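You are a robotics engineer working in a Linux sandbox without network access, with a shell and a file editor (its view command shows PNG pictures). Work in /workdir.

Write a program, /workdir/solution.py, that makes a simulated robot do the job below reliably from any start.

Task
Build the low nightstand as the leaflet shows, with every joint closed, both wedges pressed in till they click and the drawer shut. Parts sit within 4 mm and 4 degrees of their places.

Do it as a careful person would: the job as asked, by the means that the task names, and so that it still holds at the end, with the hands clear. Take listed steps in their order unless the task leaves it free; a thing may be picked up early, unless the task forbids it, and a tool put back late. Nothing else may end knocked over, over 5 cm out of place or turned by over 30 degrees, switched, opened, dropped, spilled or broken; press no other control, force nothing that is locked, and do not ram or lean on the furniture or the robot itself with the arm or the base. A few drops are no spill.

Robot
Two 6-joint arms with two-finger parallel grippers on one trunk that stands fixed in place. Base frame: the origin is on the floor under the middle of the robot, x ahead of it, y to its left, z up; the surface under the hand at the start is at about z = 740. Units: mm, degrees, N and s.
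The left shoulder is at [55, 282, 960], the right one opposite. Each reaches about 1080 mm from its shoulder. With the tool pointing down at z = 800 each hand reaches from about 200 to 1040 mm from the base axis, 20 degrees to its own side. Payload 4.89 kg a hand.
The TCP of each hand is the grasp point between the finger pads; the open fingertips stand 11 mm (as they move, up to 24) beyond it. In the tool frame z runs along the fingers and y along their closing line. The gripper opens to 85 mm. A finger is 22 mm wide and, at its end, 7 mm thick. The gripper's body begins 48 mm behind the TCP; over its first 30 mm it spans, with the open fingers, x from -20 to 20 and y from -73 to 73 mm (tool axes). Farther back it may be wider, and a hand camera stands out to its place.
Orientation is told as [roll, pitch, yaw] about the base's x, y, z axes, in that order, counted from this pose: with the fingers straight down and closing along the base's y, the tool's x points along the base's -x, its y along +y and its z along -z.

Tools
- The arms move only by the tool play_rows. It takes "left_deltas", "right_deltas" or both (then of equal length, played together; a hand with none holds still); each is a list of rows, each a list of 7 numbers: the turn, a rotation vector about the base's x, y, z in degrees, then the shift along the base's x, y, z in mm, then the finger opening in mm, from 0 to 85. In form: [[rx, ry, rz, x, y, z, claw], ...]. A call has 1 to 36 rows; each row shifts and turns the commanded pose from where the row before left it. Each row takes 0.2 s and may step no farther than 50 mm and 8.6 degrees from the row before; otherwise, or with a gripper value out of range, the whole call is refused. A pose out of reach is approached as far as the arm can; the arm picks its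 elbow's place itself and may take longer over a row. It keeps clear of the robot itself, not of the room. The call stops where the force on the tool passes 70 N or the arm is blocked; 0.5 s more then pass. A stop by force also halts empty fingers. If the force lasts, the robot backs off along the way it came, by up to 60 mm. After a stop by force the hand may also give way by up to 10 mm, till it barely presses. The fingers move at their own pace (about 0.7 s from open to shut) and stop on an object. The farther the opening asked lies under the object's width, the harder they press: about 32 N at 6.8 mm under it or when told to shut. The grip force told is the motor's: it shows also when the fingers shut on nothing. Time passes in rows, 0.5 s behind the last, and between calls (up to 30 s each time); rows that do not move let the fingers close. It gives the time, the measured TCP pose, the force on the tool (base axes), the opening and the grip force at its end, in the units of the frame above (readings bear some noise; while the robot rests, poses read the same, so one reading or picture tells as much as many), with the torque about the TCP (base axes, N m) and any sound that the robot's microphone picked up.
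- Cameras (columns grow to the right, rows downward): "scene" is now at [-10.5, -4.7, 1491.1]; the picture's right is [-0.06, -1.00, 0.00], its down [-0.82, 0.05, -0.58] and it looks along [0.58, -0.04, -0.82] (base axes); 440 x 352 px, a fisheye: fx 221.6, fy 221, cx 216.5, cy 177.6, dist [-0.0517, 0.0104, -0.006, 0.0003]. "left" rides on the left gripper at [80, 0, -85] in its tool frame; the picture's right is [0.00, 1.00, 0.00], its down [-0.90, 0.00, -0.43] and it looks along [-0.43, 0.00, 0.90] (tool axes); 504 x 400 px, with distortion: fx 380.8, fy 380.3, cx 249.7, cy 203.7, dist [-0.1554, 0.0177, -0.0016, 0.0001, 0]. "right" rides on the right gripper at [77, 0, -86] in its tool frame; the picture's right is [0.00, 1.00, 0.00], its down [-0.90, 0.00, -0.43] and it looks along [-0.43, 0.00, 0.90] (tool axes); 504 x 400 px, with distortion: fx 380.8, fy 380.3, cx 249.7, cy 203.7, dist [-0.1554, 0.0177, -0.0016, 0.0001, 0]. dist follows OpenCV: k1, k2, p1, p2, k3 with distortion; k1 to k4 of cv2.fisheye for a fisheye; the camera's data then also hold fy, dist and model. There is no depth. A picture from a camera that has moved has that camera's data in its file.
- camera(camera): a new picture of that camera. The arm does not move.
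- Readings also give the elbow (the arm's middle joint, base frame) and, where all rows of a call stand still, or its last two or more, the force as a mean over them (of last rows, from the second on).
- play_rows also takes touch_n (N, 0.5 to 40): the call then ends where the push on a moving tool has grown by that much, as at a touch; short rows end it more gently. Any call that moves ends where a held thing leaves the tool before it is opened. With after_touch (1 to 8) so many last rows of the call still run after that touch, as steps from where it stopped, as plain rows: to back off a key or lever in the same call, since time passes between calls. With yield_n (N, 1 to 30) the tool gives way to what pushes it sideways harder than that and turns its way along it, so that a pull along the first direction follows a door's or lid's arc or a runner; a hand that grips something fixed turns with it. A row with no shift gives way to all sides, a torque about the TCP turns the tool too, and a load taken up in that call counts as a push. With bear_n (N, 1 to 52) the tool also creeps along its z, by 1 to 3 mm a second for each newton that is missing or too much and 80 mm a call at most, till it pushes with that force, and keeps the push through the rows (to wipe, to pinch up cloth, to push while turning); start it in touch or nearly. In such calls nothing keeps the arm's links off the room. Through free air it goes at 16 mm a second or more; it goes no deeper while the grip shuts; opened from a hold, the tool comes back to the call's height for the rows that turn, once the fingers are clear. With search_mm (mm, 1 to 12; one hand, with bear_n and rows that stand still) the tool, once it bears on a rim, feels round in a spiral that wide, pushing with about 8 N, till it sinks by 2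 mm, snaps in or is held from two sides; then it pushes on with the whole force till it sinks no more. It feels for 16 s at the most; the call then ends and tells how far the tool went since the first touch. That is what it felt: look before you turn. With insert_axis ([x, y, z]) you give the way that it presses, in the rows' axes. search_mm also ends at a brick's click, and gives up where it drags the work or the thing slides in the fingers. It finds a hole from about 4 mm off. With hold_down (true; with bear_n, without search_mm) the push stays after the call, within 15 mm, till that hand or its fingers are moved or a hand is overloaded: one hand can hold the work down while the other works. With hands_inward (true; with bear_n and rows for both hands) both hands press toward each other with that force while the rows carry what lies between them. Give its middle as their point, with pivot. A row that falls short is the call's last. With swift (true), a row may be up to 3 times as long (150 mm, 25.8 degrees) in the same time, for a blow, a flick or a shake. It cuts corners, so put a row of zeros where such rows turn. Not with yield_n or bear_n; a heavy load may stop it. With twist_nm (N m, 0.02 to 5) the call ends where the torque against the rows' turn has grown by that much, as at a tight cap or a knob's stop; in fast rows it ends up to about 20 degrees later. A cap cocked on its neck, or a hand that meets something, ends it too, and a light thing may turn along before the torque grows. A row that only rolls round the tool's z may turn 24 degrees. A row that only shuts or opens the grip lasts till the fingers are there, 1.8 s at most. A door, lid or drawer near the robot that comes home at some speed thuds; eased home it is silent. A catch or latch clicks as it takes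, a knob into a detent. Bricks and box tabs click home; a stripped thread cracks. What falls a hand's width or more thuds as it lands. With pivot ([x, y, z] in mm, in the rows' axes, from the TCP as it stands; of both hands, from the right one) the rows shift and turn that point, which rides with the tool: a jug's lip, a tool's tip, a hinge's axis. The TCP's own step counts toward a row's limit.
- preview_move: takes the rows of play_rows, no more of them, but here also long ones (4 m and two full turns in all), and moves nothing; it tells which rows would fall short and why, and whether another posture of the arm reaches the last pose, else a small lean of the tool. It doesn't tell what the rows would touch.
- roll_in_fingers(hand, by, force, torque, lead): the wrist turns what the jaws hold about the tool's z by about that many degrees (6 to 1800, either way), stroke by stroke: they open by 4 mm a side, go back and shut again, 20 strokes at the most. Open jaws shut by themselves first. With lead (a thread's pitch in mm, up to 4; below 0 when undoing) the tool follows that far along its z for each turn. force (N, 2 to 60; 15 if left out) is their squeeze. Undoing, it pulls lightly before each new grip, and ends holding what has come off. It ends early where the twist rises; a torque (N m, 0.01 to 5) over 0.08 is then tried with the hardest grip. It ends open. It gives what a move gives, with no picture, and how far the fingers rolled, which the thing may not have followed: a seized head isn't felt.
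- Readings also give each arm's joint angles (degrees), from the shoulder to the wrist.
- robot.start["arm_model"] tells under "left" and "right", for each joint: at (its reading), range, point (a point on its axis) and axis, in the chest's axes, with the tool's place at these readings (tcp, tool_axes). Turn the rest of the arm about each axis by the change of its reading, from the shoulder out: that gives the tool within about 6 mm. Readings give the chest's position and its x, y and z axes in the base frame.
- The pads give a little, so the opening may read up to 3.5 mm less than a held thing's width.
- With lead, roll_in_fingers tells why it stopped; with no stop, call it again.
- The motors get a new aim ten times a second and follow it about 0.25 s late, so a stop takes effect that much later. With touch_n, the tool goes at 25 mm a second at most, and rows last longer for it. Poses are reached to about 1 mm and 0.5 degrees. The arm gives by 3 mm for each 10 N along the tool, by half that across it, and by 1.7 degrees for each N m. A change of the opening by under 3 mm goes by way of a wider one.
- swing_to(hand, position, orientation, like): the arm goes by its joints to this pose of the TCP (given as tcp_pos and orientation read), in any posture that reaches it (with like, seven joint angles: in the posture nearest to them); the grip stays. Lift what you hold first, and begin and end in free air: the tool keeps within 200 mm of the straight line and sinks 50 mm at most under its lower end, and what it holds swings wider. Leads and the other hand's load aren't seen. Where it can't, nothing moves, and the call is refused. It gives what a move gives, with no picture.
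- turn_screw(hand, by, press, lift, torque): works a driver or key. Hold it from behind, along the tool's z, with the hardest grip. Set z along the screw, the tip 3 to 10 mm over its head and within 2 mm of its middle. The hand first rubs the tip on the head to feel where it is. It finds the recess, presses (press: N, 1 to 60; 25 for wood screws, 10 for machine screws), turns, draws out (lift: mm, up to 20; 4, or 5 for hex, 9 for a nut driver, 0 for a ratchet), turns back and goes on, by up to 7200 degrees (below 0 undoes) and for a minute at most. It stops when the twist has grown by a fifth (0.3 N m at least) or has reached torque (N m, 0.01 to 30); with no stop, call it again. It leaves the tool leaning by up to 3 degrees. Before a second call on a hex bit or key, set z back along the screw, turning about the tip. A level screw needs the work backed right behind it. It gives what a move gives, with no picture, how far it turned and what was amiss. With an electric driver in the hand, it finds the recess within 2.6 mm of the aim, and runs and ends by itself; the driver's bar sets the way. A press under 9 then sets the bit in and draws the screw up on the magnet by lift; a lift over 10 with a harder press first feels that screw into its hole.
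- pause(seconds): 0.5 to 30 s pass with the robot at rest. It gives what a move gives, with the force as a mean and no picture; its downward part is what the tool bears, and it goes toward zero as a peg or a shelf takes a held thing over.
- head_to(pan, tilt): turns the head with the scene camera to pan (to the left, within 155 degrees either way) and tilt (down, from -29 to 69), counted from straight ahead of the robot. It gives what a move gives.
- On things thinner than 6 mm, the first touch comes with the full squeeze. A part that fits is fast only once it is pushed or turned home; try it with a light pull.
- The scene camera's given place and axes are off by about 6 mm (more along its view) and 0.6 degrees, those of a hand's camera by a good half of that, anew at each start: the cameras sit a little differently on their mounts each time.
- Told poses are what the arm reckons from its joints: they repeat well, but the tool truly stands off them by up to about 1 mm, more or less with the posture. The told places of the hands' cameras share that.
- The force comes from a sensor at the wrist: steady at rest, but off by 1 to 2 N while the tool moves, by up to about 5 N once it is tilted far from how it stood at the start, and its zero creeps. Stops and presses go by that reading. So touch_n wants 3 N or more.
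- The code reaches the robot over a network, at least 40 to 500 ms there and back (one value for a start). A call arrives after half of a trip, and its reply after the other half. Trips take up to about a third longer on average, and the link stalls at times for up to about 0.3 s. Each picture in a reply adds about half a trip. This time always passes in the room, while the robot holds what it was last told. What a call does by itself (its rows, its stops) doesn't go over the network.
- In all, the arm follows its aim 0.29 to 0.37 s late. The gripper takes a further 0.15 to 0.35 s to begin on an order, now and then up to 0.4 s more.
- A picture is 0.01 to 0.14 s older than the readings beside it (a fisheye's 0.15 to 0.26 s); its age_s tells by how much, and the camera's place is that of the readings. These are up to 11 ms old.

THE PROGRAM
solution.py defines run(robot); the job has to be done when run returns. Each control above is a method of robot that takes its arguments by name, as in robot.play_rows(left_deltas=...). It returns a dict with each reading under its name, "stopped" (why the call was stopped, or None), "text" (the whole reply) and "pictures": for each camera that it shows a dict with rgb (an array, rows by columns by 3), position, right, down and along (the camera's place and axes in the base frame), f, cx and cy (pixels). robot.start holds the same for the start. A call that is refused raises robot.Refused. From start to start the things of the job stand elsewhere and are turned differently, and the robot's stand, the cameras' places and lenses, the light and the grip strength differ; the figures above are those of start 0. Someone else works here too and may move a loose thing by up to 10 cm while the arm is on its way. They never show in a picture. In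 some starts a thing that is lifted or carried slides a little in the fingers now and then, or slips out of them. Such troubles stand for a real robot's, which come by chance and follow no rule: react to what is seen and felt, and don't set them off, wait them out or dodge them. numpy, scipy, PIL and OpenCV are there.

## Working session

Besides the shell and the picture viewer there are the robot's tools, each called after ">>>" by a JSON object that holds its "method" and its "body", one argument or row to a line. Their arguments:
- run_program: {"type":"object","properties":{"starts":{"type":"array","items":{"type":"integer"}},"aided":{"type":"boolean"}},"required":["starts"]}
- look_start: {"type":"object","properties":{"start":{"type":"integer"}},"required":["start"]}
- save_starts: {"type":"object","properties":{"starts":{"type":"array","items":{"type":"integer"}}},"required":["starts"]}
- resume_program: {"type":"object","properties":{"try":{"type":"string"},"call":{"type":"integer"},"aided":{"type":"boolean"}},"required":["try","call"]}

Start 0 reads:
time: 0.0
left_tcp_pos: [528.9, 270.3, 1091.3]
left_orientation: [0.0, 0.0, 0.0]
left_wrist_force: [0.0, 0.0, 0.0]
left_moment: [0.0, 0.0, 0.0]
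left_width: 85.1
left_grip_force: 0.1
left_joint angles: [1.9, -2.1, 0.0, 99.6, 97.5, 90.0, 1.9]
left_elbow: [45.0, 413.9, 1385.1]
right_tcp_pos: [690.7, -325.6, 1008.6]
right_orientation: [0.0, 0.0, 0.0]
right_wrist_force: [0.0, 0.0, 0.0]
right_moment: [0.0, 0.0, 0.0]
right_width: 85.1
right_grip_force: 0.0
right_joint angles: [-3.6, 20.2, 0.0, 85.9, 106.1, 90.0, -3.6]
right_elbow: [207.1, -422.1, 1358.9]
chest position: [-0.2, 0.1, 960.0]
chest axes: [[1.0, 0.0, 0.0], [0.0, 1.0, 0.0], [0.0, 0.0, 1.0]]
head pan, tilt: [-3.6, 54.8]
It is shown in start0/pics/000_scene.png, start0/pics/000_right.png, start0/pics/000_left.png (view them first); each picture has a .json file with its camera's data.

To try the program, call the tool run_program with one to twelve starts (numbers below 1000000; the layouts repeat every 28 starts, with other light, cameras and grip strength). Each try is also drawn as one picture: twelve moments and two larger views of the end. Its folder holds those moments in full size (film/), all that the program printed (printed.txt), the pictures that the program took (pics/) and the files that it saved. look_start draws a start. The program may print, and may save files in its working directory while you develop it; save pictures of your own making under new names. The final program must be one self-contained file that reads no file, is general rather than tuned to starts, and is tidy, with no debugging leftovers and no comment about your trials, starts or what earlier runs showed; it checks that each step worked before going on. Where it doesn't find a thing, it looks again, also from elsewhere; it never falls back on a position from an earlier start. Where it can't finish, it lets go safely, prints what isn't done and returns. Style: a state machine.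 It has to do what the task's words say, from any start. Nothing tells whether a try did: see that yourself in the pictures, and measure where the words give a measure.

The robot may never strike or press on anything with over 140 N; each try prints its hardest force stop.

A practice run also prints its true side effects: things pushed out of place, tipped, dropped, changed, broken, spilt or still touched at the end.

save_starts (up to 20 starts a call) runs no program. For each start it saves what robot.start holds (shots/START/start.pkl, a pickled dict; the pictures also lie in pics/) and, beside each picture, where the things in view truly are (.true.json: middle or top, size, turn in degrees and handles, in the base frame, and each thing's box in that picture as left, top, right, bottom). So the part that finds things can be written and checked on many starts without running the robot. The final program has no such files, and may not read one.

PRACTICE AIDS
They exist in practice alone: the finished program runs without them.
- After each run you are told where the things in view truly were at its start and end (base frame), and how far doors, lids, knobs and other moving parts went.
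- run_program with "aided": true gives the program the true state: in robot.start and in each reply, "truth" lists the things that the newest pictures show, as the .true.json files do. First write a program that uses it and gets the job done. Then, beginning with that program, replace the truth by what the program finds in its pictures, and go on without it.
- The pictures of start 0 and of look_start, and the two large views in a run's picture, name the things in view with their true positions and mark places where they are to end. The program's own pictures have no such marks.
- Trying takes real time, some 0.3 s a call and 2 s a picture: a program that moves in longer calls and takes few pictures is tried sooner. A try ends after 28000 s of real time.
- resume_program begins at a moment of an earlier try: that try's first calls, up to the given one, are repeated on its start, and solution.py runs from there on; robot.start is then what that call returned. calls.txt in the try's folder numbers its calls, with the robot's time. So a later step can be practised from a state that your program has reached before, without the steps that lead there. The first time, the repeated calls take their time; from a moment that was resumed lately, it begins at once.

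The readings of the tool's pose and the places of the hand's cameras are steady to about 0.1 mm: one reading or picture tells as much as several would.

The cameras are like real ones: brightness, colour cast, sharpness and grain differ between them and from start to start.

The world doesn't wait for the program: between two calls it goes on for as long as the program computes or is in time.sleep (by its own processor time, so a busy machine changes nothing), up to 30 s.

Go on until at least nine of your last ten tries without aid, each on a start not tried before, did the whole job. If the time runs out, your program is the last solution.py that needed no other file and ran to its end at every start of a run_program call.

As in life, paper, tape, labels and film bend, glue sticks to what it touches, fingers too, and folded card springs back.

```bash
cd /workdir; ls -laR . | head -50; cat start0/pics/*.json; nproc; free -g; python3 -c "import cv2, scipy, numpy; print(cv2.__version__, scipy.__version__, numpy.__version__)"
```

```text
.:
total 16
drwxr-xr-x  4 agent agent 4096 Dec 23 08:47 .
drwxr-xr-x 22 root  root  4096 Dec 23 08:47 ..
drwxr-xr-x  2 agent agent 4096 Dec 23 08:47 pics
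drwxr-xr-x  3 agent agent 4096 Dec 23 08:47 start0

./pics:
total 8
drwxr-xr-x 2 agent agent 4096 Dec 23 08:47 .
drwxr-xr-x 4 agent agent 4096 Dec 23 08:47 ..

./start0:
total 12
drwxr-xr-x 3 agent agent 4096 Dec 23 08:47 .
drwxr-xr-x 4 agent agent 4096 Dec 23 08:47 ..
drwxr-xr-x 2 agent agent 4096 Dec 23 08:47 pics

./start0/pics:
total 780
drwxr-xr-x 2 agent agent   4096 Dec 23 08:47 .
drwxr-xr-x 3 agent agent   4096 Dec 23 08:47 ..
-rw-r--r-- 1 agent agent    274 Jan  1  1970 000_left.json
-rw-r--r-- 1 agent agent 268154 Jan  1  1970 000_left.png
-rw-r--r-- 1 agent agent    273 Jan  1  1970 000_right.json
-rw-r--r-- 1 agent agent 286297 Jan  1  1970 000_right.png
-rw-r--r-- 1 agent agent    270 Jan  1  1970 000_scene.json
-rw-r--r-- 1 agent agent 220034 Jan  1  1970 000_scene.png
{"position": [449.6, 269.2, 1175.8], "right": [-0.0019, 1.0, -0.0014], "down": [0.9023, 0.0022, 0.4311], "along": [0.4311, -0.0005, -0.9023], "f": 380.8, "cx": 249.7, "cy": 203.7, "fy": 380.3, "dist": [-0.1554, 0.0177, -0.0016, 0.0001, 0], "model": "radial", "age_s": 0.036}{"position": [612.3, -325.8, 1095.2], "right": [-0.0017, 1.0, -0.0016], "down": [0.902, 0.0022, 0.4317], "along": [0.4317, -0.0007, -0.902], "f": 380.8, "cx": 249.7, "cy": 203.7, "fy": 380.3, "dist": [-0.1554, 0.0177, -0.0016, 0.0001, 0], "model": "radial", "age_s": 0.033}{"position": [-10.5, -4.7, 1491.1], "right": [-0.0625, -0.998, 0.0], "down": [-0.8157, 0.0511, -0.5763], "along": [0.5752, -0.036, -0.8173], "f": 221.6, "cx": 216.5, "cy": 177.6, "fy": 221.0, "dist": [-0.0517, 0.0104, -0.006, 0.0003], "model": "fisheye", "age_s": 0.231}2
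               total        used        free      shared  buff/cache   available
Mem:               3           0           3           0           0           3
Swap:              0           0           0
4.12.0 1.16.1 2.3.5
```

View /workdir/start0/pics/000_scene.png

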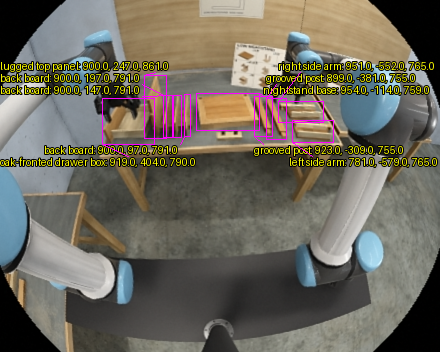

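View /workdir/start0/pics/000_right.png

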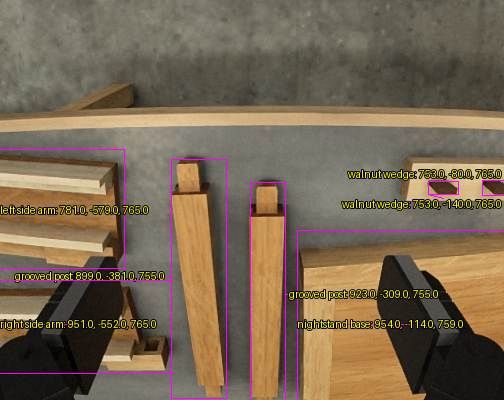

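View /workdir/start0/pics/000_left.png

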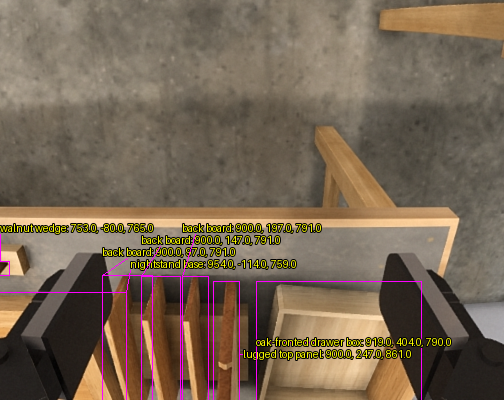

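>>> {"method": "save_starts", "body": {
  "starts": [0,1,2,3,4,5,6,7,8,9,10,11,12,13,14,15,16,17,18,19]
}}

```text
shots/0: start.pkl, pics/000_scene.true.json, pics/000_right.true.json, pics/000_left.true.json
shots/1: start.pkl, pics/000_scene.true.json, pics/000_right.true.json, pics/000_left.true.json
shots/2: start.pkl, pics/000_scene.true.json, pics/000_right.true.json, pics/000_left.true.json
shots/3: start.pkl, pics/000_scene.true.json, pics/000_right.true.json, pics/000_left.true.json
shots/4: start.pkl, pics/000_scene.true.json, pics/000_right.true.json, pics/000_left.true.json
shots/5: start.pkl, pics/000_scene.true.json, pics/000_right.true.json, pics/000_left.true.json
shots/6: start.pkl, pics/000_scene.true.json, pics/000_right.true.json, pics/000_left.true.json
shots/7: start.pkl, pics/000_scene.true.json, pics/000_right.true.json, pics/000_left.true.json
shots/8: start.pkl, pics/000_scene.true.json, pics/000_right.true.json, pics/000_left.true.json
shots/9: start.pkl, pics/000_scene.true.json, pics/000_right.true.json, pics/000_left.true.json
shots/10: start.pkl, pics/000_scene.true.json, pics/000_right.true.json, pics/000_left.true.json
shots/11: start.pkl, pics/000_scene.true.json, pics/000_right.true.json, pics/000_left.true.json
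shots/12: start.pkl, pics/000_scene.true.json, pics/000_right.true.json, pics/000_left.true.json
shots/13: start.pkl, pics/000_scene.true.json, pics/000_right.true.json, pics/000_left.true.json
shots/14: start.pkl, pics/000_scene.true.json, pics/000_right.true.json, pics/000_left.true.json
shots/15: start.pkl, pics/000_scene.true.json, pics/000_right.true.json, pics/000_left.true.json
shots/16: start.pkl, pics/000_scene.true.json, pics/000_right.true.json, pics/000_left.true.json
shots/17: start.pkl, pics/000_scene.true.json, pics/000_right.true.json, pics/000_left.true.json
shots/18: start.pkl, pics/000_scene.true.json, pics/000_right.true.json, pics/000_left.true.json
shots/19: start.pkl, pics/000_scene.true.json, pics/000_right.true.json, pics/000_left.true.json
```

>>> {"method": "look_start", "body": {
  "start": 1
}}

```text
time: 0.0
left_tcp_pos: [634.0, 276.0, 1005.9]
left_orientation: [0.0, 0.0, 0.0]
left_wrist_force: [0.0, 0.0, 0.0]
left_moment: [0.0, 0.0, 0.0]
left_width: 85.2
left_grip_force: 0.1
left_joint angles: [1.0, 14.2, 0.0, 94.2, 108.5, 90.0, 1.0]
left_elbow: [164.0, 411.0, 1372.1]
right_tcp_pos: [620.3, -220.1, 1093.2]
right_orientation: [0.0, 0.0, 0.0]
right_wrist_force: [0.0, 0.0, 0.0]
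right_moment: [0.0, 0.0, 0.0]
right_width: 85.2
right_grip_force: 0.0
right_joint angles: [6.6, 12.2, 0.0, 83.7, 95.9, 90.0, 6.6]
right_elbow: [147.9, -403.1, 1374.9]
chest position: [-0.1, -0.1, 960.1]
chest axes: [[1.0, 0.0, 0.0], [0.0, 1.0, 0.0], [0.0, 0.0, 1.0]]
head pan, tilt: [3.2, 41.1]
pictures: runs/002_start1/pics/000_scene.png, runs/002_start1/pics/000_right.png, runs/002_start1/pics/000_left.png
```

```bash
cd /workdir; cat shots/0/pics/000_scene.true.json; echo; cat shots/0/pics/000_right.true.json; echo; python3 -c "
import pickle
d=pickle.load(open('shots/0/start.pkl','rb'))
for k,v in d.items():
    if k!='pictures': print(k, v)
print({k:{a:(b if a!='rgb' else b.shape) for a,b in v.items()} for k,v in d['pictures'].items()})
"
```

```text
{"time_s": 0.0, "things": [{"name": "nightstand base", "centre": [954.0, -114.0, 759.0], "size": [300.0, 250.0, 38.0], "yaw": -86.0, "tilt": 0, "foot_top_z": [740.0, 778.0], "box": [196, 93, 259, 130]}, {"name": "grooved post", "centre": [923.0, -309.0, 755.0], "size": [34.0, 30.0, 333.0], "yaw": -90.0, "tilt": 90, "foot_top_z": [740.0, 770.0], "box": [254, 96, 272, 136]}, {"name": "left side arm", "centre": [781.0, -579.0, 765.0], "size": [50.0, 232.0, 108.0], "yaw": 148.0, "tilt": 90, "foot_top_z": [740.0, 790.0], "box": [292, 120, 333, 142]}, {"name": "grooved post", "centre": [899.0, -381.0, 755.0], "size": [34.0, 30.0, 333.0], "yaw": -89.0, "tilt": 90, "foot_top_z": [740.0, 770.0], "box": [266, 98, 286, 139]}, {"name": "right side arm", "centre": [951.0, -552.0, 765.0], "size": [50.0, 232.0, 108.0], "yaw": 29.0, "tilt": 90, "foot_top_z": [740.0, 790.0], "box": [278, 101, 323, 122]}, {"name": "back board", "centre": [900.0, 97.0, 791.0], "size": [244.0, 8.0, 90.0], "yaw": 0.0, "tilt": 0, "foot_top_z": [746.0, 836.0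], "box": [184, 94, 190, 136]}, {"name": "back board", "centre": [900.0, 147.0, 791.0], "size": [244.0, 8.0, 90.0], "yaw": 0.0, "tilt": 0, "foot_top_z": [746.0, 836.0], "box": [173, 95, 181, 137]}, {"name": "back board", "centre": [900.0, 197.0, 791.0], "size": [244.0, 8.0, 90.0], "yaw": 0.0, "tilt": 0, "foot_top_z": [746.0, 836.0], "box": [163, 95, 172, 137]}, {"name": "lugged top panel", "centre": [900.0, 247.0, 861.0], "size": [247.0, 230.0, 14.0], "yaw": 0.0, "tilt": 90, "foot_top_z": [746.0, 976.0], "box": [144, 75, 166, 138]}, {"name": "oak-fronted drawer box", "centre": [919.0, 404.0, 790.0], "size": [300.0, 213.0, 100.0], "yaw": 173.0, "tilt": 0, "foot_top_z": [740.0, 839.0], "box": [102, 98, 154, 144]}, {"name": "walnut wedge", "centre": [753.0, -80.0, 765.0], "size": [19.0, 6.0, 34.0], "yaw": -90.0, "tilt": 0, "foot_top_z": [748.0, 782.0]}, {"name": "walnut wedge", "centre": [753.0, -140.0, 765.0], "size": [19.0, 6.0, 34.0], "yaw": -90.0, "tilt": 0, "foot_top_z": [748.0, 782.0]}]}
{"time_s": 0.0, "things": [{"name": "nightstand base", "centre": [954.0, -114.0, 759.0], "size": [300.0, 250.0, 38.0], "yaw": -86.0, "tilt": 0, "foot_top_z": [740.0, 778.0], "box": [297, 230, 524, 417]}, {"name": "grooved post", "centre": [923.0, -309.0, 755.0], "size": [34.0, 30.0, 333.0], "yaw": -90.0, "tilt": 90, "foot_top_z": [740.0, 770.0], "box": [250, 182, 285, 408]}, {"name": "left side arm", "centre": [781.0, -579.0, 765.0], "size": [50.0, 232.0, 108.0], "yaw": 148.0, "tilt": 90, "foot_top_z": [740.0, 790.0], "box": [-24, 149, 124, 268]}, {"name": "grooved post", "centre": [899.0, -381.0, 755.0], "size": [34.0, 30.0, 333.0], "yaw": -89.0, "tilt": 90, "foot_top_z": [740.0, 770.0], "box": [171, 159, 226, 398]}, {"name": "right side arm", "centre": [951.0, -552.0, 765.0], "size":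 [50.0, 232.0, 108.0], "yaw": 29.0, "tilt": 90, "foot_top_z": [740.0, 790.0], "box": [-23, 280, 171, 373]}, {"name": "back board", "centre": [900.0, 97.0, 791.0], "size": [244.0, 8.0, 90.0], "yaw": 0.0, "tilt": 0, "foot_top_z": [746.0, 836.0]}, {"name": "back board", "centre": [900.0, 147.0, 791.0], "size": [244.0, 8.0, 90.0], "yaw": 0.0, "tilt": 0, "foot_top_z": [746.0, 836.0]}, {"name": "back board", "centre": [900.0, 197.0, 791.0], "size": [244.0, 8.0, 90.0], "yaw": 0.0, "tilt": 0, "foot_top_z": [746.0, 836.0]}, {"name": "lugged top panel", "centre": [900.0, 247.0, 861.0], "size": [247.0, 230.0, 14.0], "yaw": 0.0, "tilt": 90, "foot_top_z": [746.0, 976.0]}, {"name": "oak-fronted drawer box", "centre": [919.0, 404.0, 790.0], "size": [300.0, 213.0, 100.0], "yaw": 173.0, "tilt": 0, "foot_top_z": [740.0, 839.0]}, {"name": "walnut wedge", "centre": [753.0, -80.0, 765.0], "size": [19.0, 6.0, 34.0], "yaw": -90.0, "tilt": 0, "foot_top_z": [748.0, 782.0], "box": [482, 180, 512, 195]}, {"name": "walnut wedge", "centre": [753.0, -140.0, 765.0], "size": [19.0, 6.0, 34.0], "yaw": -90.0, "tilt": 0, "foot_top_z": [748.0, 782.0], "box": [428, 181, 458, 194]}]}
stopped None
text time: 0.0
left_tcp_pos: [528.9, 270.3, 1091.3]
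left_orientation: [0.0, 0.0, 0.0]
left_wrist_force: [0.0, 0.0, 0.0]
left_moment: [0.0, 0.0, 0.0]
left_width: 85.1
left_grip_force: 0.1
left_joint angles: [1.9, -2.1, 0.0, 99.6, 97.5, 90.0, 1.9]
left_elbow: [45.0, 413.9, 1385.1]
right_tcp_pos: [690.7, -325.6, 1008.6]
right_orientation: [0.0, 0.0, 0.0]
right_wrist_force: [0.0, 0.0, 0.0]
right_moment: [0.0, 0.0, 0.0]
right_width: 85.1
right_grip_force: 0.0
right_joint angles: [-3.6, 20.2, 0.0, 85.9, 106.1, 90.0, -3.6]
right_elbow: [207.1, -422.1, 1358.9]
chest position: [-0.2, 0.1, 960.0]
chest axes: [[1.0, 0.0, 0.0], [0.0, 1.0, 0.0], [0.0, 0.0, 1.0]]
head pan, tilt: [-3.6, 54.8]
time 0.0
left_tcp_pos [528.9, 270.3, 1091.3]
left_orientation [0.0, 0.0, 0.0]
left_wrist_force [0.0, 0.0, 0.0]
left_moment [0.0, 0.0, 0.0]
left_width 85.1
left_grip_force 0.1
left_joint angles [1.9, -2.1, 0.0, 99.6, 97.5, 90.0, 1.9]
left_elbow [45.0, 413.9, 1385.1]
right_tcp_pos [690.7, -325.6, 1008.6]
right_orientation [0.0, 0.0, 0.0]
right_wrist_force [0.0, 0.0, 0.0]
right_moment [0.0, 0.0, 0.0]
right_width 85.1
right_grip_force 0.0
right_joint angles [-3.6, 20.2, 0.0, 85.9, 106.1, 90.0, -3.6]
right_elbow [207.1, -422.1, 1358.9]
chest position [-0.2, 0.1, 960.0]
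chest axes [[1.0, 0.0, 0.0], [0.0, 1.0, 0.0], [0.0, 0.0, 1.0]]
head pan, tilt [-3.6, 54.8]
arm_model {'left': {'at': [1.9, -2.06, 0.0, 99.61, 97.54, 89.96, 1.93], 'range': [[-170.0, 170.0], [-95.0, 112.0], [0.0, 0.0], [2.0, 164.0], [-66.0, 273.0], [-170.0, 170.0], [-175.0, 175.0]], 'point': [[60.0, 420.0, 0.0], [55.4, 282.1, 0.0], [55.4, 282.1, 0.0], [44.5, 413.5, 424.7], [432.9, 400.7, 373.2], [428.7, 273.7, 373.2], [528.6, 270.4, 273.1]], 'axis': [[0.0, 0.0, -1.0], [0.0331, 0.9995, 0.0], [0.0, 0.0, 0.0], [0.0331, 0.9995, 0.0], [-0.0331, -0.9995, 0.0], [0.9995, -0.0331, -0.0003], [0.0003, 0.0007, 1.0]], 'slides': [False, False, False, False, False, False, False], 'tcp': [528.6, 270.3, 131.1], 'tool_axes': [[-1.0, -0.0006, 0.0003], [-0.0006, 1.0, -0.0007], [-0.0003, -0.0007, -1.0]]}, 'right': {'at': [-3.61, 20.17, 0.0, 85.9, 106.12, 90.03, -3.65], 'range': [[-170.0, 170.0], [-95.0, 112.0], [0.0, 0.0], [2.0, 164.0], [-66.0, 273.0], [-170.0, 170.0], [-175.0, 175.0]], 'point': [[60.0, -420.0, 0.0], [68.7, -282.3, 0.0], [68.7, -282.3, 0.0], [206.7, -422.2, 398.9], [582.6, -445.9, 290.5], [590.6, -319.2, 290.5], [690.5, -325.5, 190.5]], 'axis': [[0.0, 0.0, 1.0], [0.0629, 0.998, 0.0], [0.0, 0.0, 0.0], [0.0629, 0.998, 0.0], [-0.0629, -0.998, 0.0], [-0.998, 0.0629, -0.0008], [0.0008, -0.0007, -1.0]], 'slides': [False, False, False, False, False, False, False], 'tcp': [690.6, -325.6, 48.5], 'tool_axes': [[-1.0, -0.0007, -0.0008], [-0.0007, 1.0, -0.0007], [0.0008, -0.0007, -1.0]]}}
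{'scene': {'position': array([ -10.5,   -4.7, 1491.1]), 'right': array([-0.0625, -0.998 ,  0.    ]), 'down': array([-0.8157,  0.0511, -0.5763]), 'along': array([ 0.5752, -0.036 , -0.8173]), 'f': 221.6, 'cx': 216.5, 'cy': 177.6, 'fy': 221.0, 'dist': array([-0.0517,  0.0104, -0.006 ,  0.0003]), 'model': 'fisheye', 'age_s': 0.231, 'rgb': (352, 440, 3)}, 'right': {'position': array([ 612.3, -325.8, 1095.2]), 'right': array([-0.0017,  1.    , -0.0016]), 'down': array([0.902 , 0.0022, 0.4317]), 'along': array([ 4.317e-01, -7.000e-04, -9.020e-01]), 'f': 380.8, 'cx': 249.7, 'cy': 203.7, 'fy': 380.3, 'dist': array([-1.554e-01,  1.770e-02, -1.600e-03,  1.000e-04,  0.000e+00]), 'model': 'radial', 'age_s': 0.033, 'rgb': (400, 504, 3)}, 'left': {'position': array([ 449.6,  269.2, 1175.8]), 'right': array([-0.0019,  1.    , -0.0014]), 'down': array([0.9023, 0.0022, 0.4311]), 'along': array([ 4.311e-01, -5.000e-04, -9.023e-01]), 'f': 380.8, 'cx': 249.7, 'cy': 203.7, 'fy': 380.3, 'dist': array([-1.554e-01,  1.770e-02, -1.600e-03,  1.000e-04,  0.000e+00]), 'model': 'radial', 'age_s': 0.036, 'rgb': (400, 504, 3)}}
```

View /workdir/runs/002_start1/pics/000_scene.png

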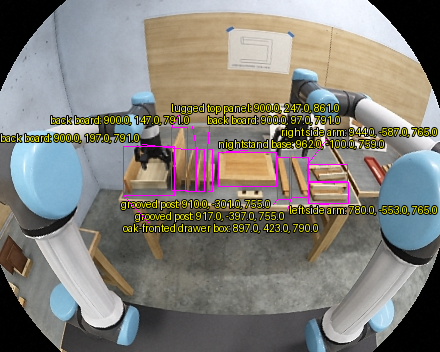

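```bash
cd /workdir; python3 -c "
import json,pickle
for s in range(20):
    d=json.load(open(f'shots/{s}/pics/000_scene.true.json'))
    st=pickle.load(open(f'shots/{s}/start.pkl','rb'))
    print('---',s, st['left_tcp_pos'], st['right_tcp_pos'], st['left_orientation'], st['right_orientation'], st['head pan, tilt'], st['chest position'], st['chest axes'][0])
    print('  '+' | '.join(f\"{t['name'][:10]} {[int(c) for c in t['centre']]} {int(t['yaw'])}\" for t in d['things']))
"
```

```text
--- 0 [528.9, 270.3, 1091.3] [690.7, -325.6, 1008.6] [0.0, 0.0, 0.0] [0.0, 0.0, 0.0] [-3.6, 54.8] [-0.2, 0.1, 960.0] [1.0, 0.0, 0.0]
  nightstand [954, -114, 759] -86 | grooved po [923, -309, 755] -90 | left side  [781, -579, 765] 148 | grooved po [899, -381, 755] -89 | right side [951, -552, 765] 29 | back board [900, 97, 791] 0 | back board [900, 147, 791] 0 | back board [900, 197, 791] 0 | lugged top [900, 247, 861] 0 | oak-fronte [919, 404, 790] 173 | walnut wed [753, -80, 765] -90 | walnut wed [753, -140, 765] -90
--- 1 [634.0, 276.0, 1005.9] [620.3, -220.1, 1093.2] [0.0, 0.0, 0.0] [0.0, 0.0, 0.0] [3.2, 41.1] [-0.1, -0.1, 960.1] [1.0, 0.0, 0.0]
  nightstand [962, -100, 759] -89 | grooved po [910, -301, 755] -92 | left side  [780, -553, 765] 154 | grooved po [917, -397, 755] -90 | right side [944, -587, 765] 34 | back board [900, 97, 791] 0 | back board [900, 147, 791] 0 | back board [900, 197, 791] 0 | lugged top [900, 247, 861] 0 | oak-fronte [897, 423, 790] -176 | walnut wed [753, -80, 765] -90 | walnut wed [753, -140, 765] -90
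--- 2 [559.1, 262.4, 1042.5] [621.5, -313.8, 1030.5] [0.0, 0.0, 0.0] [-0.1, 0.1, 0.0] [7.7, 47.4] [-0.1, 0.0, 960.0] [1.0, 0.0, 0.0]
  nightstand [926, -108, 759] -80 | grooved po [905, -315, 755] -89 | left side  [789, -572, 765] 156 | grooved po [907, -379, 755] -90 | right side [1094, -554, 765] 19 | back board [900, 97, 791] 0 | back board [900, 147, 791] 0 | back board [900, 197, 791] 0 | lugged top [900, 247, 861] 0 | oak-fronte [918, 409, 790] 175 | walnut wed [753, -80, 765] -90 | walnut wed [753, -140, 765] -90
--- 3 [704.4, 325.2, 1019.3] [584.0, -266.6, 1032.7] [0.0, 0.0, 0.0] [0.0, 0.0, 0.0] [4.6, 50.9] [-0.1, 0.0, 960.1] [1.0, 0.0, 0.0]
  nightstand [950, -111, 759] -85 | grooved po [907, -327, 755] -89 | left side  [788, -560, 765] 163 | grooved po [943, -390, 755] -91 | right side [943, -592, 765] 27 | back board [900, 97, 791] 0 | back board [900, 147, 791] 0 | back board [900, 197, 791] 0 | lugged top [900, 247, 861] 0 | oak-fronte [898, 414, 790] 174 | walnut wed [753, -80, 765] -90 | walnut wed [753, -140, 765] -90
--- 4 [600.7, 271.8, 1023.4] [595.8, -196.6, 1072.6] [0.0, 0.1, 0.0] [0.0, 0.0, 0.0] [7.2, 23.0] [0.1, 0.1, 960.0] [1.0, 0.0, 0.0]
  nightstand [937, -112, 759] -86 | grooved po [895, -312, 755] -91 | left side  [802, -547, 765] 164 | grooved po [897, -376, 755] -89 | right side [1025, -554, 765] 45 | back board [900, 97, 791] 0 | back board [900, 147, 791] 0 | back board [900, 197, 791] 0 | lugged top [900, 247, 861] 0 | oak-fronte [961, 408, 790] -179 | walnut wed [753, -80, 765] -90 | walnut wed [753, -140, 765] -90
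--- 5 [563.6, 246.3, 994.8] [633.1, -328.4, 1013.6] [0.0, 0.0, 0.0] [0.0, -0.1, 0.0] [11.8, 22.3] [0.1, 0.1, 960.0] [1.0, 0.0, 0.0]
  nightstand [926, -108, 759] -94 | grooved po [880, -311, 755] -89 | left side  [793, -556, 765] 165 | grooved po [892, -385, 755] -94 | right side [1036, -569, 765] 19 | back board [900, 97, 791] 0 | back board [900, 147, 791] 0 | back board [900, 197, 791] 0 | lugged top [900, 247, 861] 0 | oak-fronte [905, 421, 790] -177 | walnut wed [753, -80, 765] -90 | walnut wed [753, -140, 765] -90
--- 6 [526.4, 194.8, 1026.1] [628.2, -205.5, 1000.9] [0.0, -0.1, 0.0] [0.0, 0.0, 0.0] [1.4, 40.4] [0.0, -0.1, 959.9] [1.0, 0.0, 0.0]
  nightstand [927, -95, 759] -92 | grooved po [892, -319, 755] -90 | left side  [807, -555, 765] 163 | grooved po [912, -385, 755] -94 | right side [1072, -564, 765] 10 | back board [900, 97, 791] 0 | back board [900, 147, 791] 0 | back board [900, 197, 791] 0 | lugged top [900, 247, 861] 0 | oak-fronte [884, 418, 790] 180 | walnut wed [753, -80, 765] -90 | walnut wed [753, -140, 765] -90
--- 7 [604.0, 300.7, 1094.8] [496.1, -261.7, 1096.7] [0.0, 0.0, 0.0] [0.1, 0.0, -0.1] [-2.6, 42.0] [0.0, -0.1, 960.1] [1.0, 0.0, 0.0]
  nightstand [934, -100, 759] -92 | grooved po [921, -322, 755] -90 | left side  [796, -579, 765] 146 | grooved po [889, -374, 755] -89 | right side [996, -548, 765] 17 | back board [900, 97, 791] 0 | back board [900, 147, 791] 0 | back board [900, 197, 791] 0 | lugged top [900, 247, 861] 0 | oak-fronte [940, 408, 790] 174 | walnut wed [753, -80, 765] -90 | walnut wed [753, -140, 765] -90
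--- 8 [521.4, 205.3, 1066.3] [556.8, -238.0, 1018.0] [0.0, 0.0, 0.0] [0.0, 0.0, 0.0] [-2.9, 40.3] [-0.0, 0.0, 959.9] [1.0, 0.0, 0.0]
  nightstand [922, -120, 759] -85 | grooved po [928, -318, 755] -92 | left side  [817, -575, 765] 151 | grooved po [905, -385, 755] -92 | right side [973, -557, 765] 29 | back board [900, 97, 791] 0 | back board [900, 147, 791] 0 | back board [900, 197, 791] 0 | lugged top [900, 247, 861] 0 | oak-fronte [984, 406, 790] -178 | walnut wed [753, -80, 765] -90 | walnut wed [753, -140, 765] -90
--- 9 [554.1, 254.1, 1088.0] [569.5, -190.1, 1017.3] [0.0, 0.0, 0.0] [0.0, 0.0, 0.0] [-2.0, 42.1] [0.1, -0.0, 960.0] [1.0, 0.0, 0.0]
  nightstand [918, -111, 759] -91 | grooved po [887, -304, 755] -90 | left side  [817, -564, 765] 161 | grooved po [898, -381, 755] -90 | right side [1022, -562, 765] 15 | back board [900, 97, 791] 0 | back board [900, 147, 791] 0 | back board [900, 197, 791] 0 | lugged top [900, 247, 861] 0 | oak-fronte [945, 399, 790] 172 | walnut wed [753, -80, 765] -90 | walnut wed [753, -140, 765] -90
--- 10 [529.3, 184.7, 1039.3] [624.4, -300.8, 1015.0] [0.0, 0.0, 0.0] [0.0, -0.1, 0.0] [-7.3, 55.2] [-0.1, 0.0, 959.9] [1.0, 0.0, 0.0]
  nightstand [920, -104, 759] -95 | grooved po [924, -317, 755] -94 | left side  [808, -565, 765] 164 | grooved po [913, -387, 755] -93 | right side [1032, -559, 765] 7 | back board [900, 97, 791] 0 | back board [900, 147, 791] 0 | back board [900, 197, 791] 0 | lugged top [900, 247, 861] 0 | oak-fronte [903, 402, 790] -173 | walnut wed [753, -80, 765] -90 | walnut wed [753, -140, 765] -90
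--- 11 [661.8, 274.8, 1018.3] [626.7, -295.4, 1072.5] [0.0, 0.1, 0.0] [0.0, 0.0, 0.0] [-0.9, 41.4] [0.1, 0.1, 959.9] [1.0, 0.0, 0.0]
  nightstand [917, -119, 759] -87 | grooved po [905, -315, 755] -89 | left side  [778, -582, 765] 152 | grooved po [943, -392, 755] -91 | right side [1008, -554, 765] -2 | back board [900, 97, 791] 0 | back board [900, 147, 791] 0 | back board [900, 197, 791] 0 | lugged top [900, 247, 861] 0 | oak-fronte [892, 427, 790] -176 | walnut wed [753, -80, 765] -90 | walnut wed [753, -140, 765] -90
--- 12 [535.6, 165.4, 1058.8] [522.2, -204.7, 1077.1] [0.1, -0.1, 0.0] [0.0, -0.1, 0.0] [7.6, 44.9] [0.0, 0.1, 960.1] [1.0, 0.0, 0.0]
  nightstand [936, -113, 759] -83 | grooved po [930, -322, 755] -92 | left side  [808, -560, 765] 143 | grooved po [876, -385, 755] -91 | right side [990, -586, 765] 37 | back board [900, 97, 791] 0 | back board [900, 147, 791] 0 | back board [900, 197, 791] 0 | lugged top [900, 247, 861] 0 | oak-fronte [896, 411, 790] -173 | walnut wed [753, -80, 765] -90 | walnut wed [753, -140, 765] -90
--- 13 [586.4, 221.6, 1015.7] [642.5, -203.1, 1035.3] [0.0, 0.0, -0.1] [0.0, 0.0, 0.0] [0.6, 41.4] [0.1, -0.1, 959.9] [1.0, 0.0, 0.0]
  nightstand [966, -109, 759] -93 | grooved po [920, -309, 755] -91 | left side  [777, -550, 765] 158 | grooved po [902, -371, 755] -91 | right side [924, -604, 765] 28 | back board [900, 97, 791] 0 | back board [900, 147, 791] 0 | back board [900, 197, 791] 0 | lugged top [900, 247, 861] 0 | oak-fronte [870, 411, 790] -176 | walnut wed [753, -80, 765] -90 | walnut wed [753, -140, 765] -90
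--- 14 [527.5, 191.5, 1058.1] [684.6, -335.6, 1034.9] [0.0, 0.0, 0.1] [0.0, 0.0, 0.0] [-1.1, 42.2] [-0.1, -0.2, 959.9] [1.0, 0.0, 0.0]
  nightstand [926, -119, 759] -91 | grooved po [894, -310, 755] -92 | left side  [796, -568, 765] 164 | grooved po [914, -367, 755] -90 | right side [991, -560, 765] 49 | back board [900, 97, 791] 0 | back board [900, 147, 791] 0 | back board [900, 197, 791] 0 | lugged top [900, 247, 861] 0 | oak-fronte [873, 431, 790] 179 | walnut wed [753, -80, 765] -90 | walnut wed [753, -140, 765] -90
--- 15 [678.0, 263.3, 1036.6] [569.4, -280.8, 1030.9] [0.0, 0.0, 0.0] [0.0, 0.0, 0.0] [17.3, 31.7] [-0.1, 0.1, 960.1] [1.0, 0.0, 0.0]
  nightstand [925, -126, 759] -89 | grooved po [892, -321, 755] -89 | left side  [789, -565, 765] 150 | grooved po [909, -387, 755] -91 | right side [972, -590, 765] 32 | back board [900, 97, 791] 0 | back board [900, 147, 791] 0 | back board [900, 197, 791] 0 | lugged top [900, 247, 861] 0 | oak-fronte [895, 407, 790] 175 | walnut wed [753, -80, 765] -90 | walnut wed [753, -140, 765] -90
--- 16 [684.9, 308.6, 1039.1] [551.6, -256.8, 1095.7] [0.0, -0.1, 0.0] [0.1, 0.0, 0.0] [18.0, 45.7] [0.1, -0.1, 960.0] [1.0, 0.0, 0.0]
  nightstand [915, -116, 759] -94 | grooved po [895, -321, 755] -87 | left side  [786, -595, 765] 146 | grooved po [891, -395, 755] -88 | right side [1011, -559, 765] 38 | back board [900, 97, 791] 0 | back board [900, 147, 791] 0 | back board [900, 197, 791] 0 | lugged top [900, 247, 861] 0 | oak-fronte [945, 397, 790] 176 | walnut wed [753, -80, 765] -90 | walnut wed [753, -140, 765] -90
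--- 17 [594.8, 251.4, 1081.8] [681.8, -347.4, 1018.6] [0.2, 0.0, -0.2] [0.0, 0.0, 0.0] [10.7, 50.1] [0.1, 0.3, 960.0] [1.0, 0.0, 0.0]
  nightstand [934, -126, 759] -91 | grooved po [952, -324, 755] -89 | left side  [801, -551, 765] 140 | grooved po [908, -384, 755] -89 | right side [1077, -574, 765] 50 | back board [900, 97, 791] 0 | back board [900, 147, 791] 0 | back board [900, 197, 791] 0 | lugged top [900, 247, 861] 0 | oak-fronte [899, 423, 790] 180 | walnut wed [753, -80, 765] -90 | walnut wed [753, -140, 765] -90
--- 18 [533.4, 174.1, 1056.2] [580.5, -185.5, 996.5] [0.1, -0.1, 0.1] [0.1, 0.0, 0.0] [0.4, 57.0] [0.1, -0.0, 959.9] [1.0, 0.0, 0.0]
  nightstand [923, -103, 759] -93 | grooved po [946, -303, 755] -92 | left side  [800, -565, 765] 152 | grooved po [956, -390, 755] -93 | right side [1033, -560, 765] 48 | back board [900, 97, 791] 0 | back board [900, 147, 791] 0 | back board [900, 197, 791] 0 | lugged top [900, 247, 861] 0 | oak-fronte [925, 415, 790] 177 | walnut wed [753, -80, 765] -90 | walnut wed [753, -140, 765] -90
--- 19 [595.2, 264.3, 1068.4] [622.9, -332.1, 993.7] [0.0, 0.0, 0.0] [0.0, 0.1, 0.0] [18.8, 50.0] [-0.1, 0.1, 959.9] [1.0, 0.0, 0.0]
  nightstand [927, -112, 759] -93 | grooved po [928, -308, 755] -92 | left side  [795, -584, 765] 145 | grooved po [882, -375, 755] -87 | right side [994, -559, 765] 44 | back board [900, 97, 791] 0 | back board [900, 147, 791] 0 | back board [900, 197, 791] 0 | lugged top [900, 247, 861] 0 | oak-fronte [893, 432, 790] -180 | walnut wed [753, -80, 765] -90 | walnut wed [753, -140, 765] -90
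```

```bash
mkdir -p /workdir/dev && cd /workdir && cat > dev/lib0.py <<'EOF'
import numpy as np, pickle, os
from scipy.spatial.transform import Rotation as Rot
R0 = np.diag([-1., 1., -1.])
def rpy(r, p, y):
    return Rot.from_euler('xyz', [r, p, y], degrees=True).as_matrix() @ R0
class Bot:
    def __init__(s, robot):
        s.r = robot; s.last = robot.start; s.n = 0
        s.claw = {h: min(85, robot.start[h + '_width']) for h in ('left', 'right')}
    def pose(s, h):
        return np.array(s.last[h + '_tcp_pos'], float), rpy(*s.last[h + '_orientation'])
    def go(s, h, p, R=None, claw=None, step=45, astep=8, **kw):
        p0, Ra = s.pose(h)
        if R is None: R = Ra
        if claw is not None: s.claw[h] = claw
        d = np.array(p, float) - p0
        rv = Rot.from_matrix(R @ Ra.T).as_rotvec(degrees=True)
        n = int(max(1, np.ceil(np.linalg.norm(d) / step), np.ceil(np.linalg.norm(rv) / astep)))
        rows = [list(rv / n) + list(d / n) + [s.claw[h]]] * n
        while rows:
            s.last = s.r.play_rows(**{h + '_deltas': rows[:36]}, **kw)
            rows = rows[36:]
            if s.last['stopped']: print('STOP', s.last['stopped']); break
        p1, R1 = s.pose(h)
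        print(h, 'goal', np.round(p, 1), 'at', p1, s.last[h + '_orientation'], s.last[h + '_joint angles'], 't', s.last['time'])
        return s.last
    def shot(s, cam, name):
        r = s.r.camera(camera=cam)
        pickle.dump(r, open(name + '.pkl', 'wb'))
        return r
EOF
cat > dev/x1.py <<'EOF'
def run(robot):
    b = Bot(robot)
    print(os.getcwd(), os.listdir('.'))
    print(robot.start['truth'] if 'truth' in robot.start else None)
    r = robot.head_to(pan=-10, tilt=25)
    print(r['text'], r['pictures'].keys())
    r = b.go('right', [850, -280, 1050], rpy(0, -40, 0))
    print(r['text'], r['pictures'].keys())
    r = b.shot('right', 'leaf1')
    print(r['text'], r.keys())
    b.go('right', [1000, -300, 1000], rpy(0, -50, 0))
    b.shot('right', 'leaf2')
    b.go('right', [850, -110, 1050], rpy(0, 0, 0))
    b.shot('right', 'base')
    b.go('right', [850, -450, 1050], rpy(0, 0, 0))
    b.shot('right', 'arms')
    b.go('left', [820, 170, 1100], rpy(0, 0, 0))
    b.shot('left', 'rack')
    b.go('left', [820, 400, 1100], rpy(0, 0, 0))
    b.shot('left', 'drawer')
EOF
cat dev/lib0.py dev/x1.py > solution.py
```

```text
(no output)
```

>>> {"method": "run_program", "body": {
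  "starts": [0],
  "aided": true
}}

```text
start 0: the program ran to its end; ended at 15 s after 13 calls; force stops 0; side effects: none; picture: runs/003_start0/film.png
truly, at the start (base frame, mm): nightstand base middle [954.0, -114.0, 759.0], turned -86.0 degrees; grooved post middle [923.0, -309.0, 755.0], turned -90.0 degrees; left side arm middle [781.0, -579.0, 765.0], turned 148.0 degrees; grooved post middle [899.0, -381.0, 755.0], turned -89.0 degrees; right side arm middle [951.0, -552.0, 765.0], turned 29.0 degrees; back board middle [900.0, 97.0, 791.0], turned 0.0 degrees; back board middle [900.0, 147.0, 791.0], turned 0.0 degrees; back board middle [900.0, 197.0, 791.0], turned 0.0 degrees; lugged top panel middle [900.0, 247.0, 861.0], turned 0.0 degrees; oak-fronted drawer box middle [919.0, 404.0, 790.0], turned 173.0 degrees; walnut wedge middle [753.0, -80.0, 765.0], turned -90.0 degrees; walnut wedge middle [753.0, -140.0, 765.0], turned -90.0 degrees
truly, at the end (base frame, mm): nightstand base middle [954.0, -114.0, 759.0], turned -86.0 degrees; grooved post middle [923.0, -309.0, 755.0], turned -90.0 degrees; left side arm middle [781.0, -579.0, 765.0], turned 148.0 degrees; grooved post middle [899.0, -381.0, 755.0], turned -89.0 degrees; right side arm middle [951.0, -552.0, 765.0], turned 29.0 degrees; back board middle [900.0, 97.0, 791.0], turned 0.0 degrees; back board middle [900.0, 147.0, 791.0], turned 0.0 degrees; back board middle [900.0, 197.0, 791.0], turned 0.0 degrees; lugged top panel middle [900.0, 247.0, 861.0], turned 0.0 degrees; oak-fronted drawer box middle [919.0, 404.0, 790.0], turned 173.0 degrees
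.0], 'size': [19.0, 6.0, 34.0], 'yaw': -90.0, 'tilt': 0, 'foot_top_z': [748.0, 782.0]}, {'name': 'walnut wedge', 'centre': [753.0, -140.0, 765.0], 'size': [19.0, 6.0, 34.0], 'yaw': -90.0, 'tilt': 0, 'foot_top_z': [748.0, 782.0]}]
time: 1.4
left_tcp_pos: [528.9, 270.2, 1091.3]
left_orientation: [0.0, 0.0, 0.0]
left_wrist_force: [-0.4, -0.1, 0.2]
left_moment: [0.01, -0.05, 0.0]
left_width: 85.1
left_grip_force: 0.0
left_joint angles: [1.9, -2.1, 0.0, 99.6, 97.5, 90.0, 1.9]
left_elbow: [45.0, 413.9, 1385.1]
right_tcp_pos: [690.7, -325.6, 1008.6]
right_orientation: [0.0, 0.0, 0.0]
right_wrist_force: [0.2, 0.3, 0.8]
right_moment: [-0.04, 0.02, 0.0]
right_width: 85.1
right_grip_force: 0.1
right_joint angles: [-3.6, 20.2, 0.0, 85.9, 106.1, 90.0, -3.6]
right_elbow: [207.1, -422.1, 1358.9]
chest position: [-0.2, 0.1, 960.0]
chest axes: [[1.0, 0.0, 0.0], [0.0, 1.0, 0.0], [0.0, 0.0, 1.0]]
head pan, tilt: [-10.0, 24.9] dict_keys([])
right goal [ 850 -280 1050] at [ 849.1 -280.3 1050.4] [0.0, -39.8, -0.1] [0.6, 28.3, 0.0, 86.0, 154.2, 90.5, 0.5] t 3.2
time: 3.2
left_tcp_pos: [528.9, 270.4, 1091.3]
left_orientation: [0.0, 0.0, 0.0]
left_wrist_force: [0.1, 0.4, -0.2]
left_moment: [-0.06, 0.02, 0.0]
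left_width: 85.1
left_grip_force: 0.0
left_joint angles: [1.9, -2.1, 0.0, 99.6, 97.5, 90.0, 1.9]
left_elbow: [43.9, 414.0, 1385.0]
right_tcp_pos: [849.1, -280.3, 1050.4]
right_orientation: [0.0, -39.8, -0.1]
right_wrist_force: [-1.7, 1.4, 1.1]
right_moment: [-0.1, -0.1, -0.13]
right_width: 85.1
right_grip_force: 0.1
right_joint angles: [0.6, 28.3, 0.0, 86.0, 154.2, 90.5, 0.5]
right_elbow: [261.9, -411.1, 1334.0]
right joints allow a turn about the tool's z of: [170.0, -170.0]
chest position: [-0.1, 0.1, 960.0]
chest axes: [[1.0, 0.0, -0.0001], [0.0, 1.0, 0.0], [0.0001, 0.0, 1.0]]
head pan, tilt: [-10.0, 24.9] dict_keys([])
taken dict_keys(['stopped', 'text', 'taken', 'truth', 'pictures'])
right goal [1000 -300 1000] at [1000.8 -299.7  999.8] [0.2, -49.9, -0.3] [-1.0, 50.4, 0.0, 62.4, 162.7, 89.2, -0.5] t 5.0
right goal [ 850 -110 1050] at [ 850.3 -109.8 1049.9] [-0.1, -0.5, 0.1] [12.4, 57.4, 0.0, 17.4, 75.3, 90.2, 12.3] t 7.5
right goal [ 850 -450 1050] at [ 850.  -449.9 1050.1] [0.2, -0.2, 0.2] [-12.0, 42.5, 0.0, 44.8, 87.4, 89.8, -12.2] t 10.1
left goal [ 820  170 1100] at [ 819.8  170.2 1099.9] [0.0, 0.1, 0.0] [8.5, 46.2, 0.0, 30.9, 77.0, 90.0, 8.6] t 12.4
left goal [ 820  400 1100] at [ 819.4  400.2 1099.4] [-0.2, 0.0, 0.0] [-8.7, 37.4, 0.0, 46.1, 83.5, 89.8, -8.7] t 14.6
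```

```bash
cd /workdir; ls -R runs/003_start0; cat runs/003_start0/calls.txt; head -c 600 runs/003_start0/printed.txt; ls
```

```text
runs/003_start0:
arms.pkl
base.pkl
calls.txt
drawer.pkl
film
film.png
leaf1.pkl
leaf2.pkl
pics
printed.txt
rack.pkl
solution.py

runs/003_start0/film:
00_0s.png
01_0s.png
02_5s.png
03_5s.png
04_5s.png
05_5s.png
06_10s.png
07_10s.png
08_10s.png
09_10s.png
10_15s.png
11_15s.png

runs/003_start0/pics:
000_left.json
000_left.png
000_right.json
000_right.png
000_scene.json
000_scene.png
003_right.json
003_right.png
006_right.json
006_right.png
008_right.json
008_right.png
011_right.json
011_right.png
013_left.json
013_left.png
015_left.json
015_left.png
1 1.4 s head_to
2 3.2 s play_rows
3 3.4 s camera
4 5.0 s play_rows
5 5.2 s camera
6 7.5 s play_rows
7 7.5 s camera
8 10.1 s play_rows
9 10.2 s camera
10 12.4 s play_rows
11 12.5 s camera
12 14.6 s play_rows
13 14.7 s camera
/workdir/runs/003_start0 ['.link', 'solution.py', 'printed.txt', 'pics']
[{'name': 'nightstand base', 'centre': [954.0, -114.0, 759.0], 'size': [300.0, 250.0, 38.0], 'yaw': -86.0, 'tilt': 0, 'foot_top_z': [740.0, 778.0]}, {'name': 'grooved post', 'centre': [923.0, -309.0, 755.0], 'size': [34.0, 30.0, 333.0], 'yaw': -90.0, 'tilt': 90, 'foot_top_z': [740.0, 770.0]}, {'name': 'left side arm', 'centre': [781.0, -579.0, 765.0], 'size': [50.0, 232.0, 108.0], 'yaw': 148.0, 'tilt': 90, 'foot_top_z': [740.0, 790.0]}, {'name': 'grooved post', 'centre': [899.0, -381.0, 755.0], 'size': [34.0, 30.0, 333.0]dev
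pics
runs
shots
solution.py
start0
```

View /workdir/runs/003_start0/film.png

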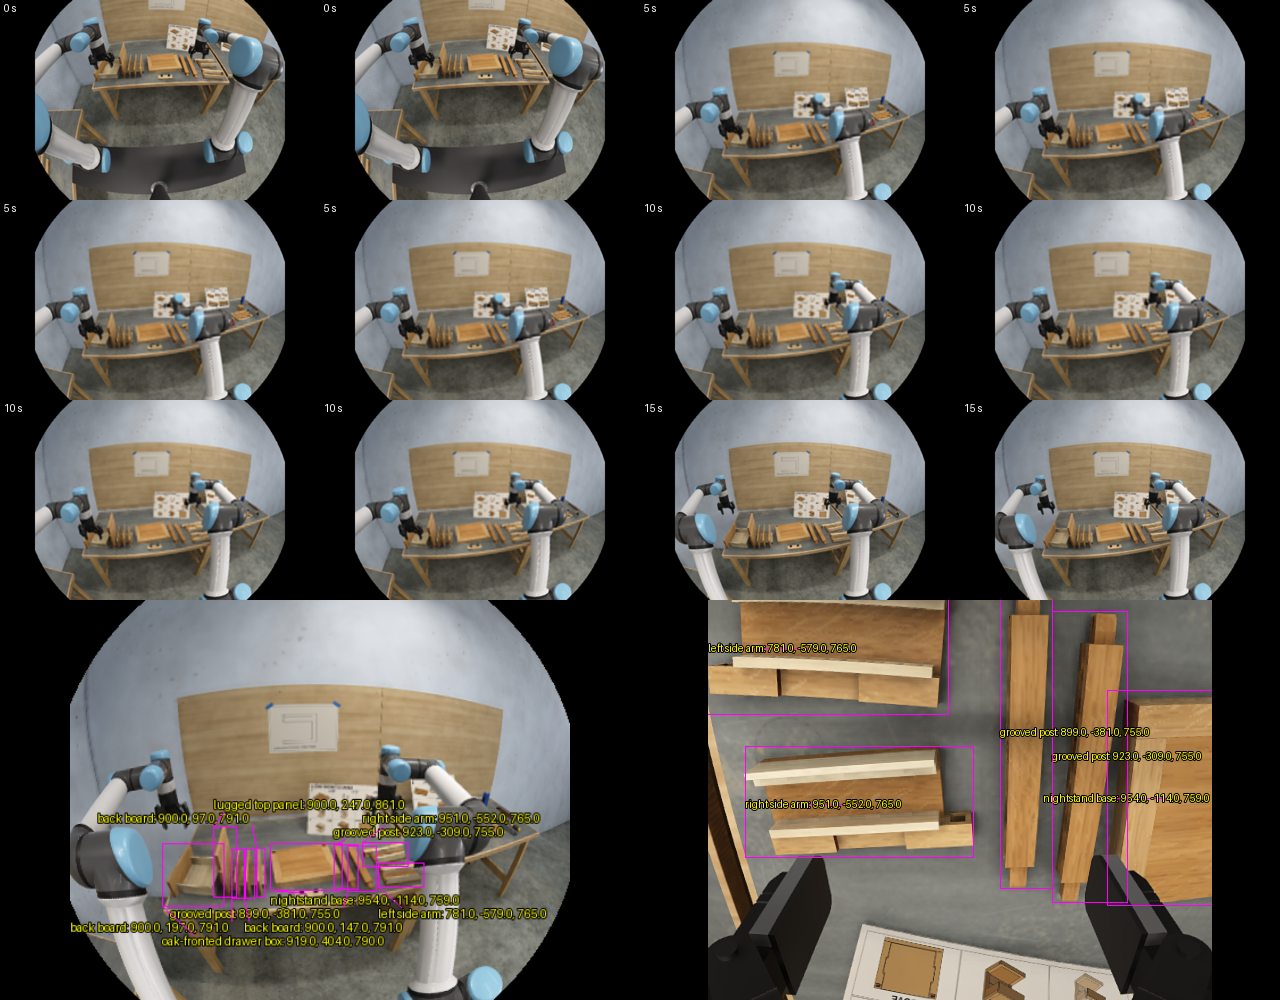

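```bash
cd /workdir; cat > dev/up.py <<'EOF'
import sys, cv2, numpy as np
# up.py out scale rot files...
out, sc, rot = sys.argv[1], float(sys.argv[2]), int(sys.argv[3])
ims = []
for f in sys.argv[4:]:
    im = cv2.imread(f)
    if rot: im = im[::-1, ::-1]
    ims.append(cv2.resize(im, None, fx=sc, fy=sc, interpolation=cv2.INTER_CUBIC))
n = 2 if len(ims) > 1 else 1
if len(ims) > 4: n = 3
while len(ims) % n: ims.append(np.zeros_like(ims[0]))
cv2.imwrite(out, np.vstack([np.hstack(ims[i:i+n]) for i in range(0, len(ims), n)]))
EOF
python3 dev/up.py /tmp/a.png 2.5 1 runs/003_start0/pics/006_right.png; python3 dev/up.py /tmp/b.png 1.5 1 runs/003_start0/pics/{008_right,011_right,013_left,015_left}.png
```

```text
(no output)
```

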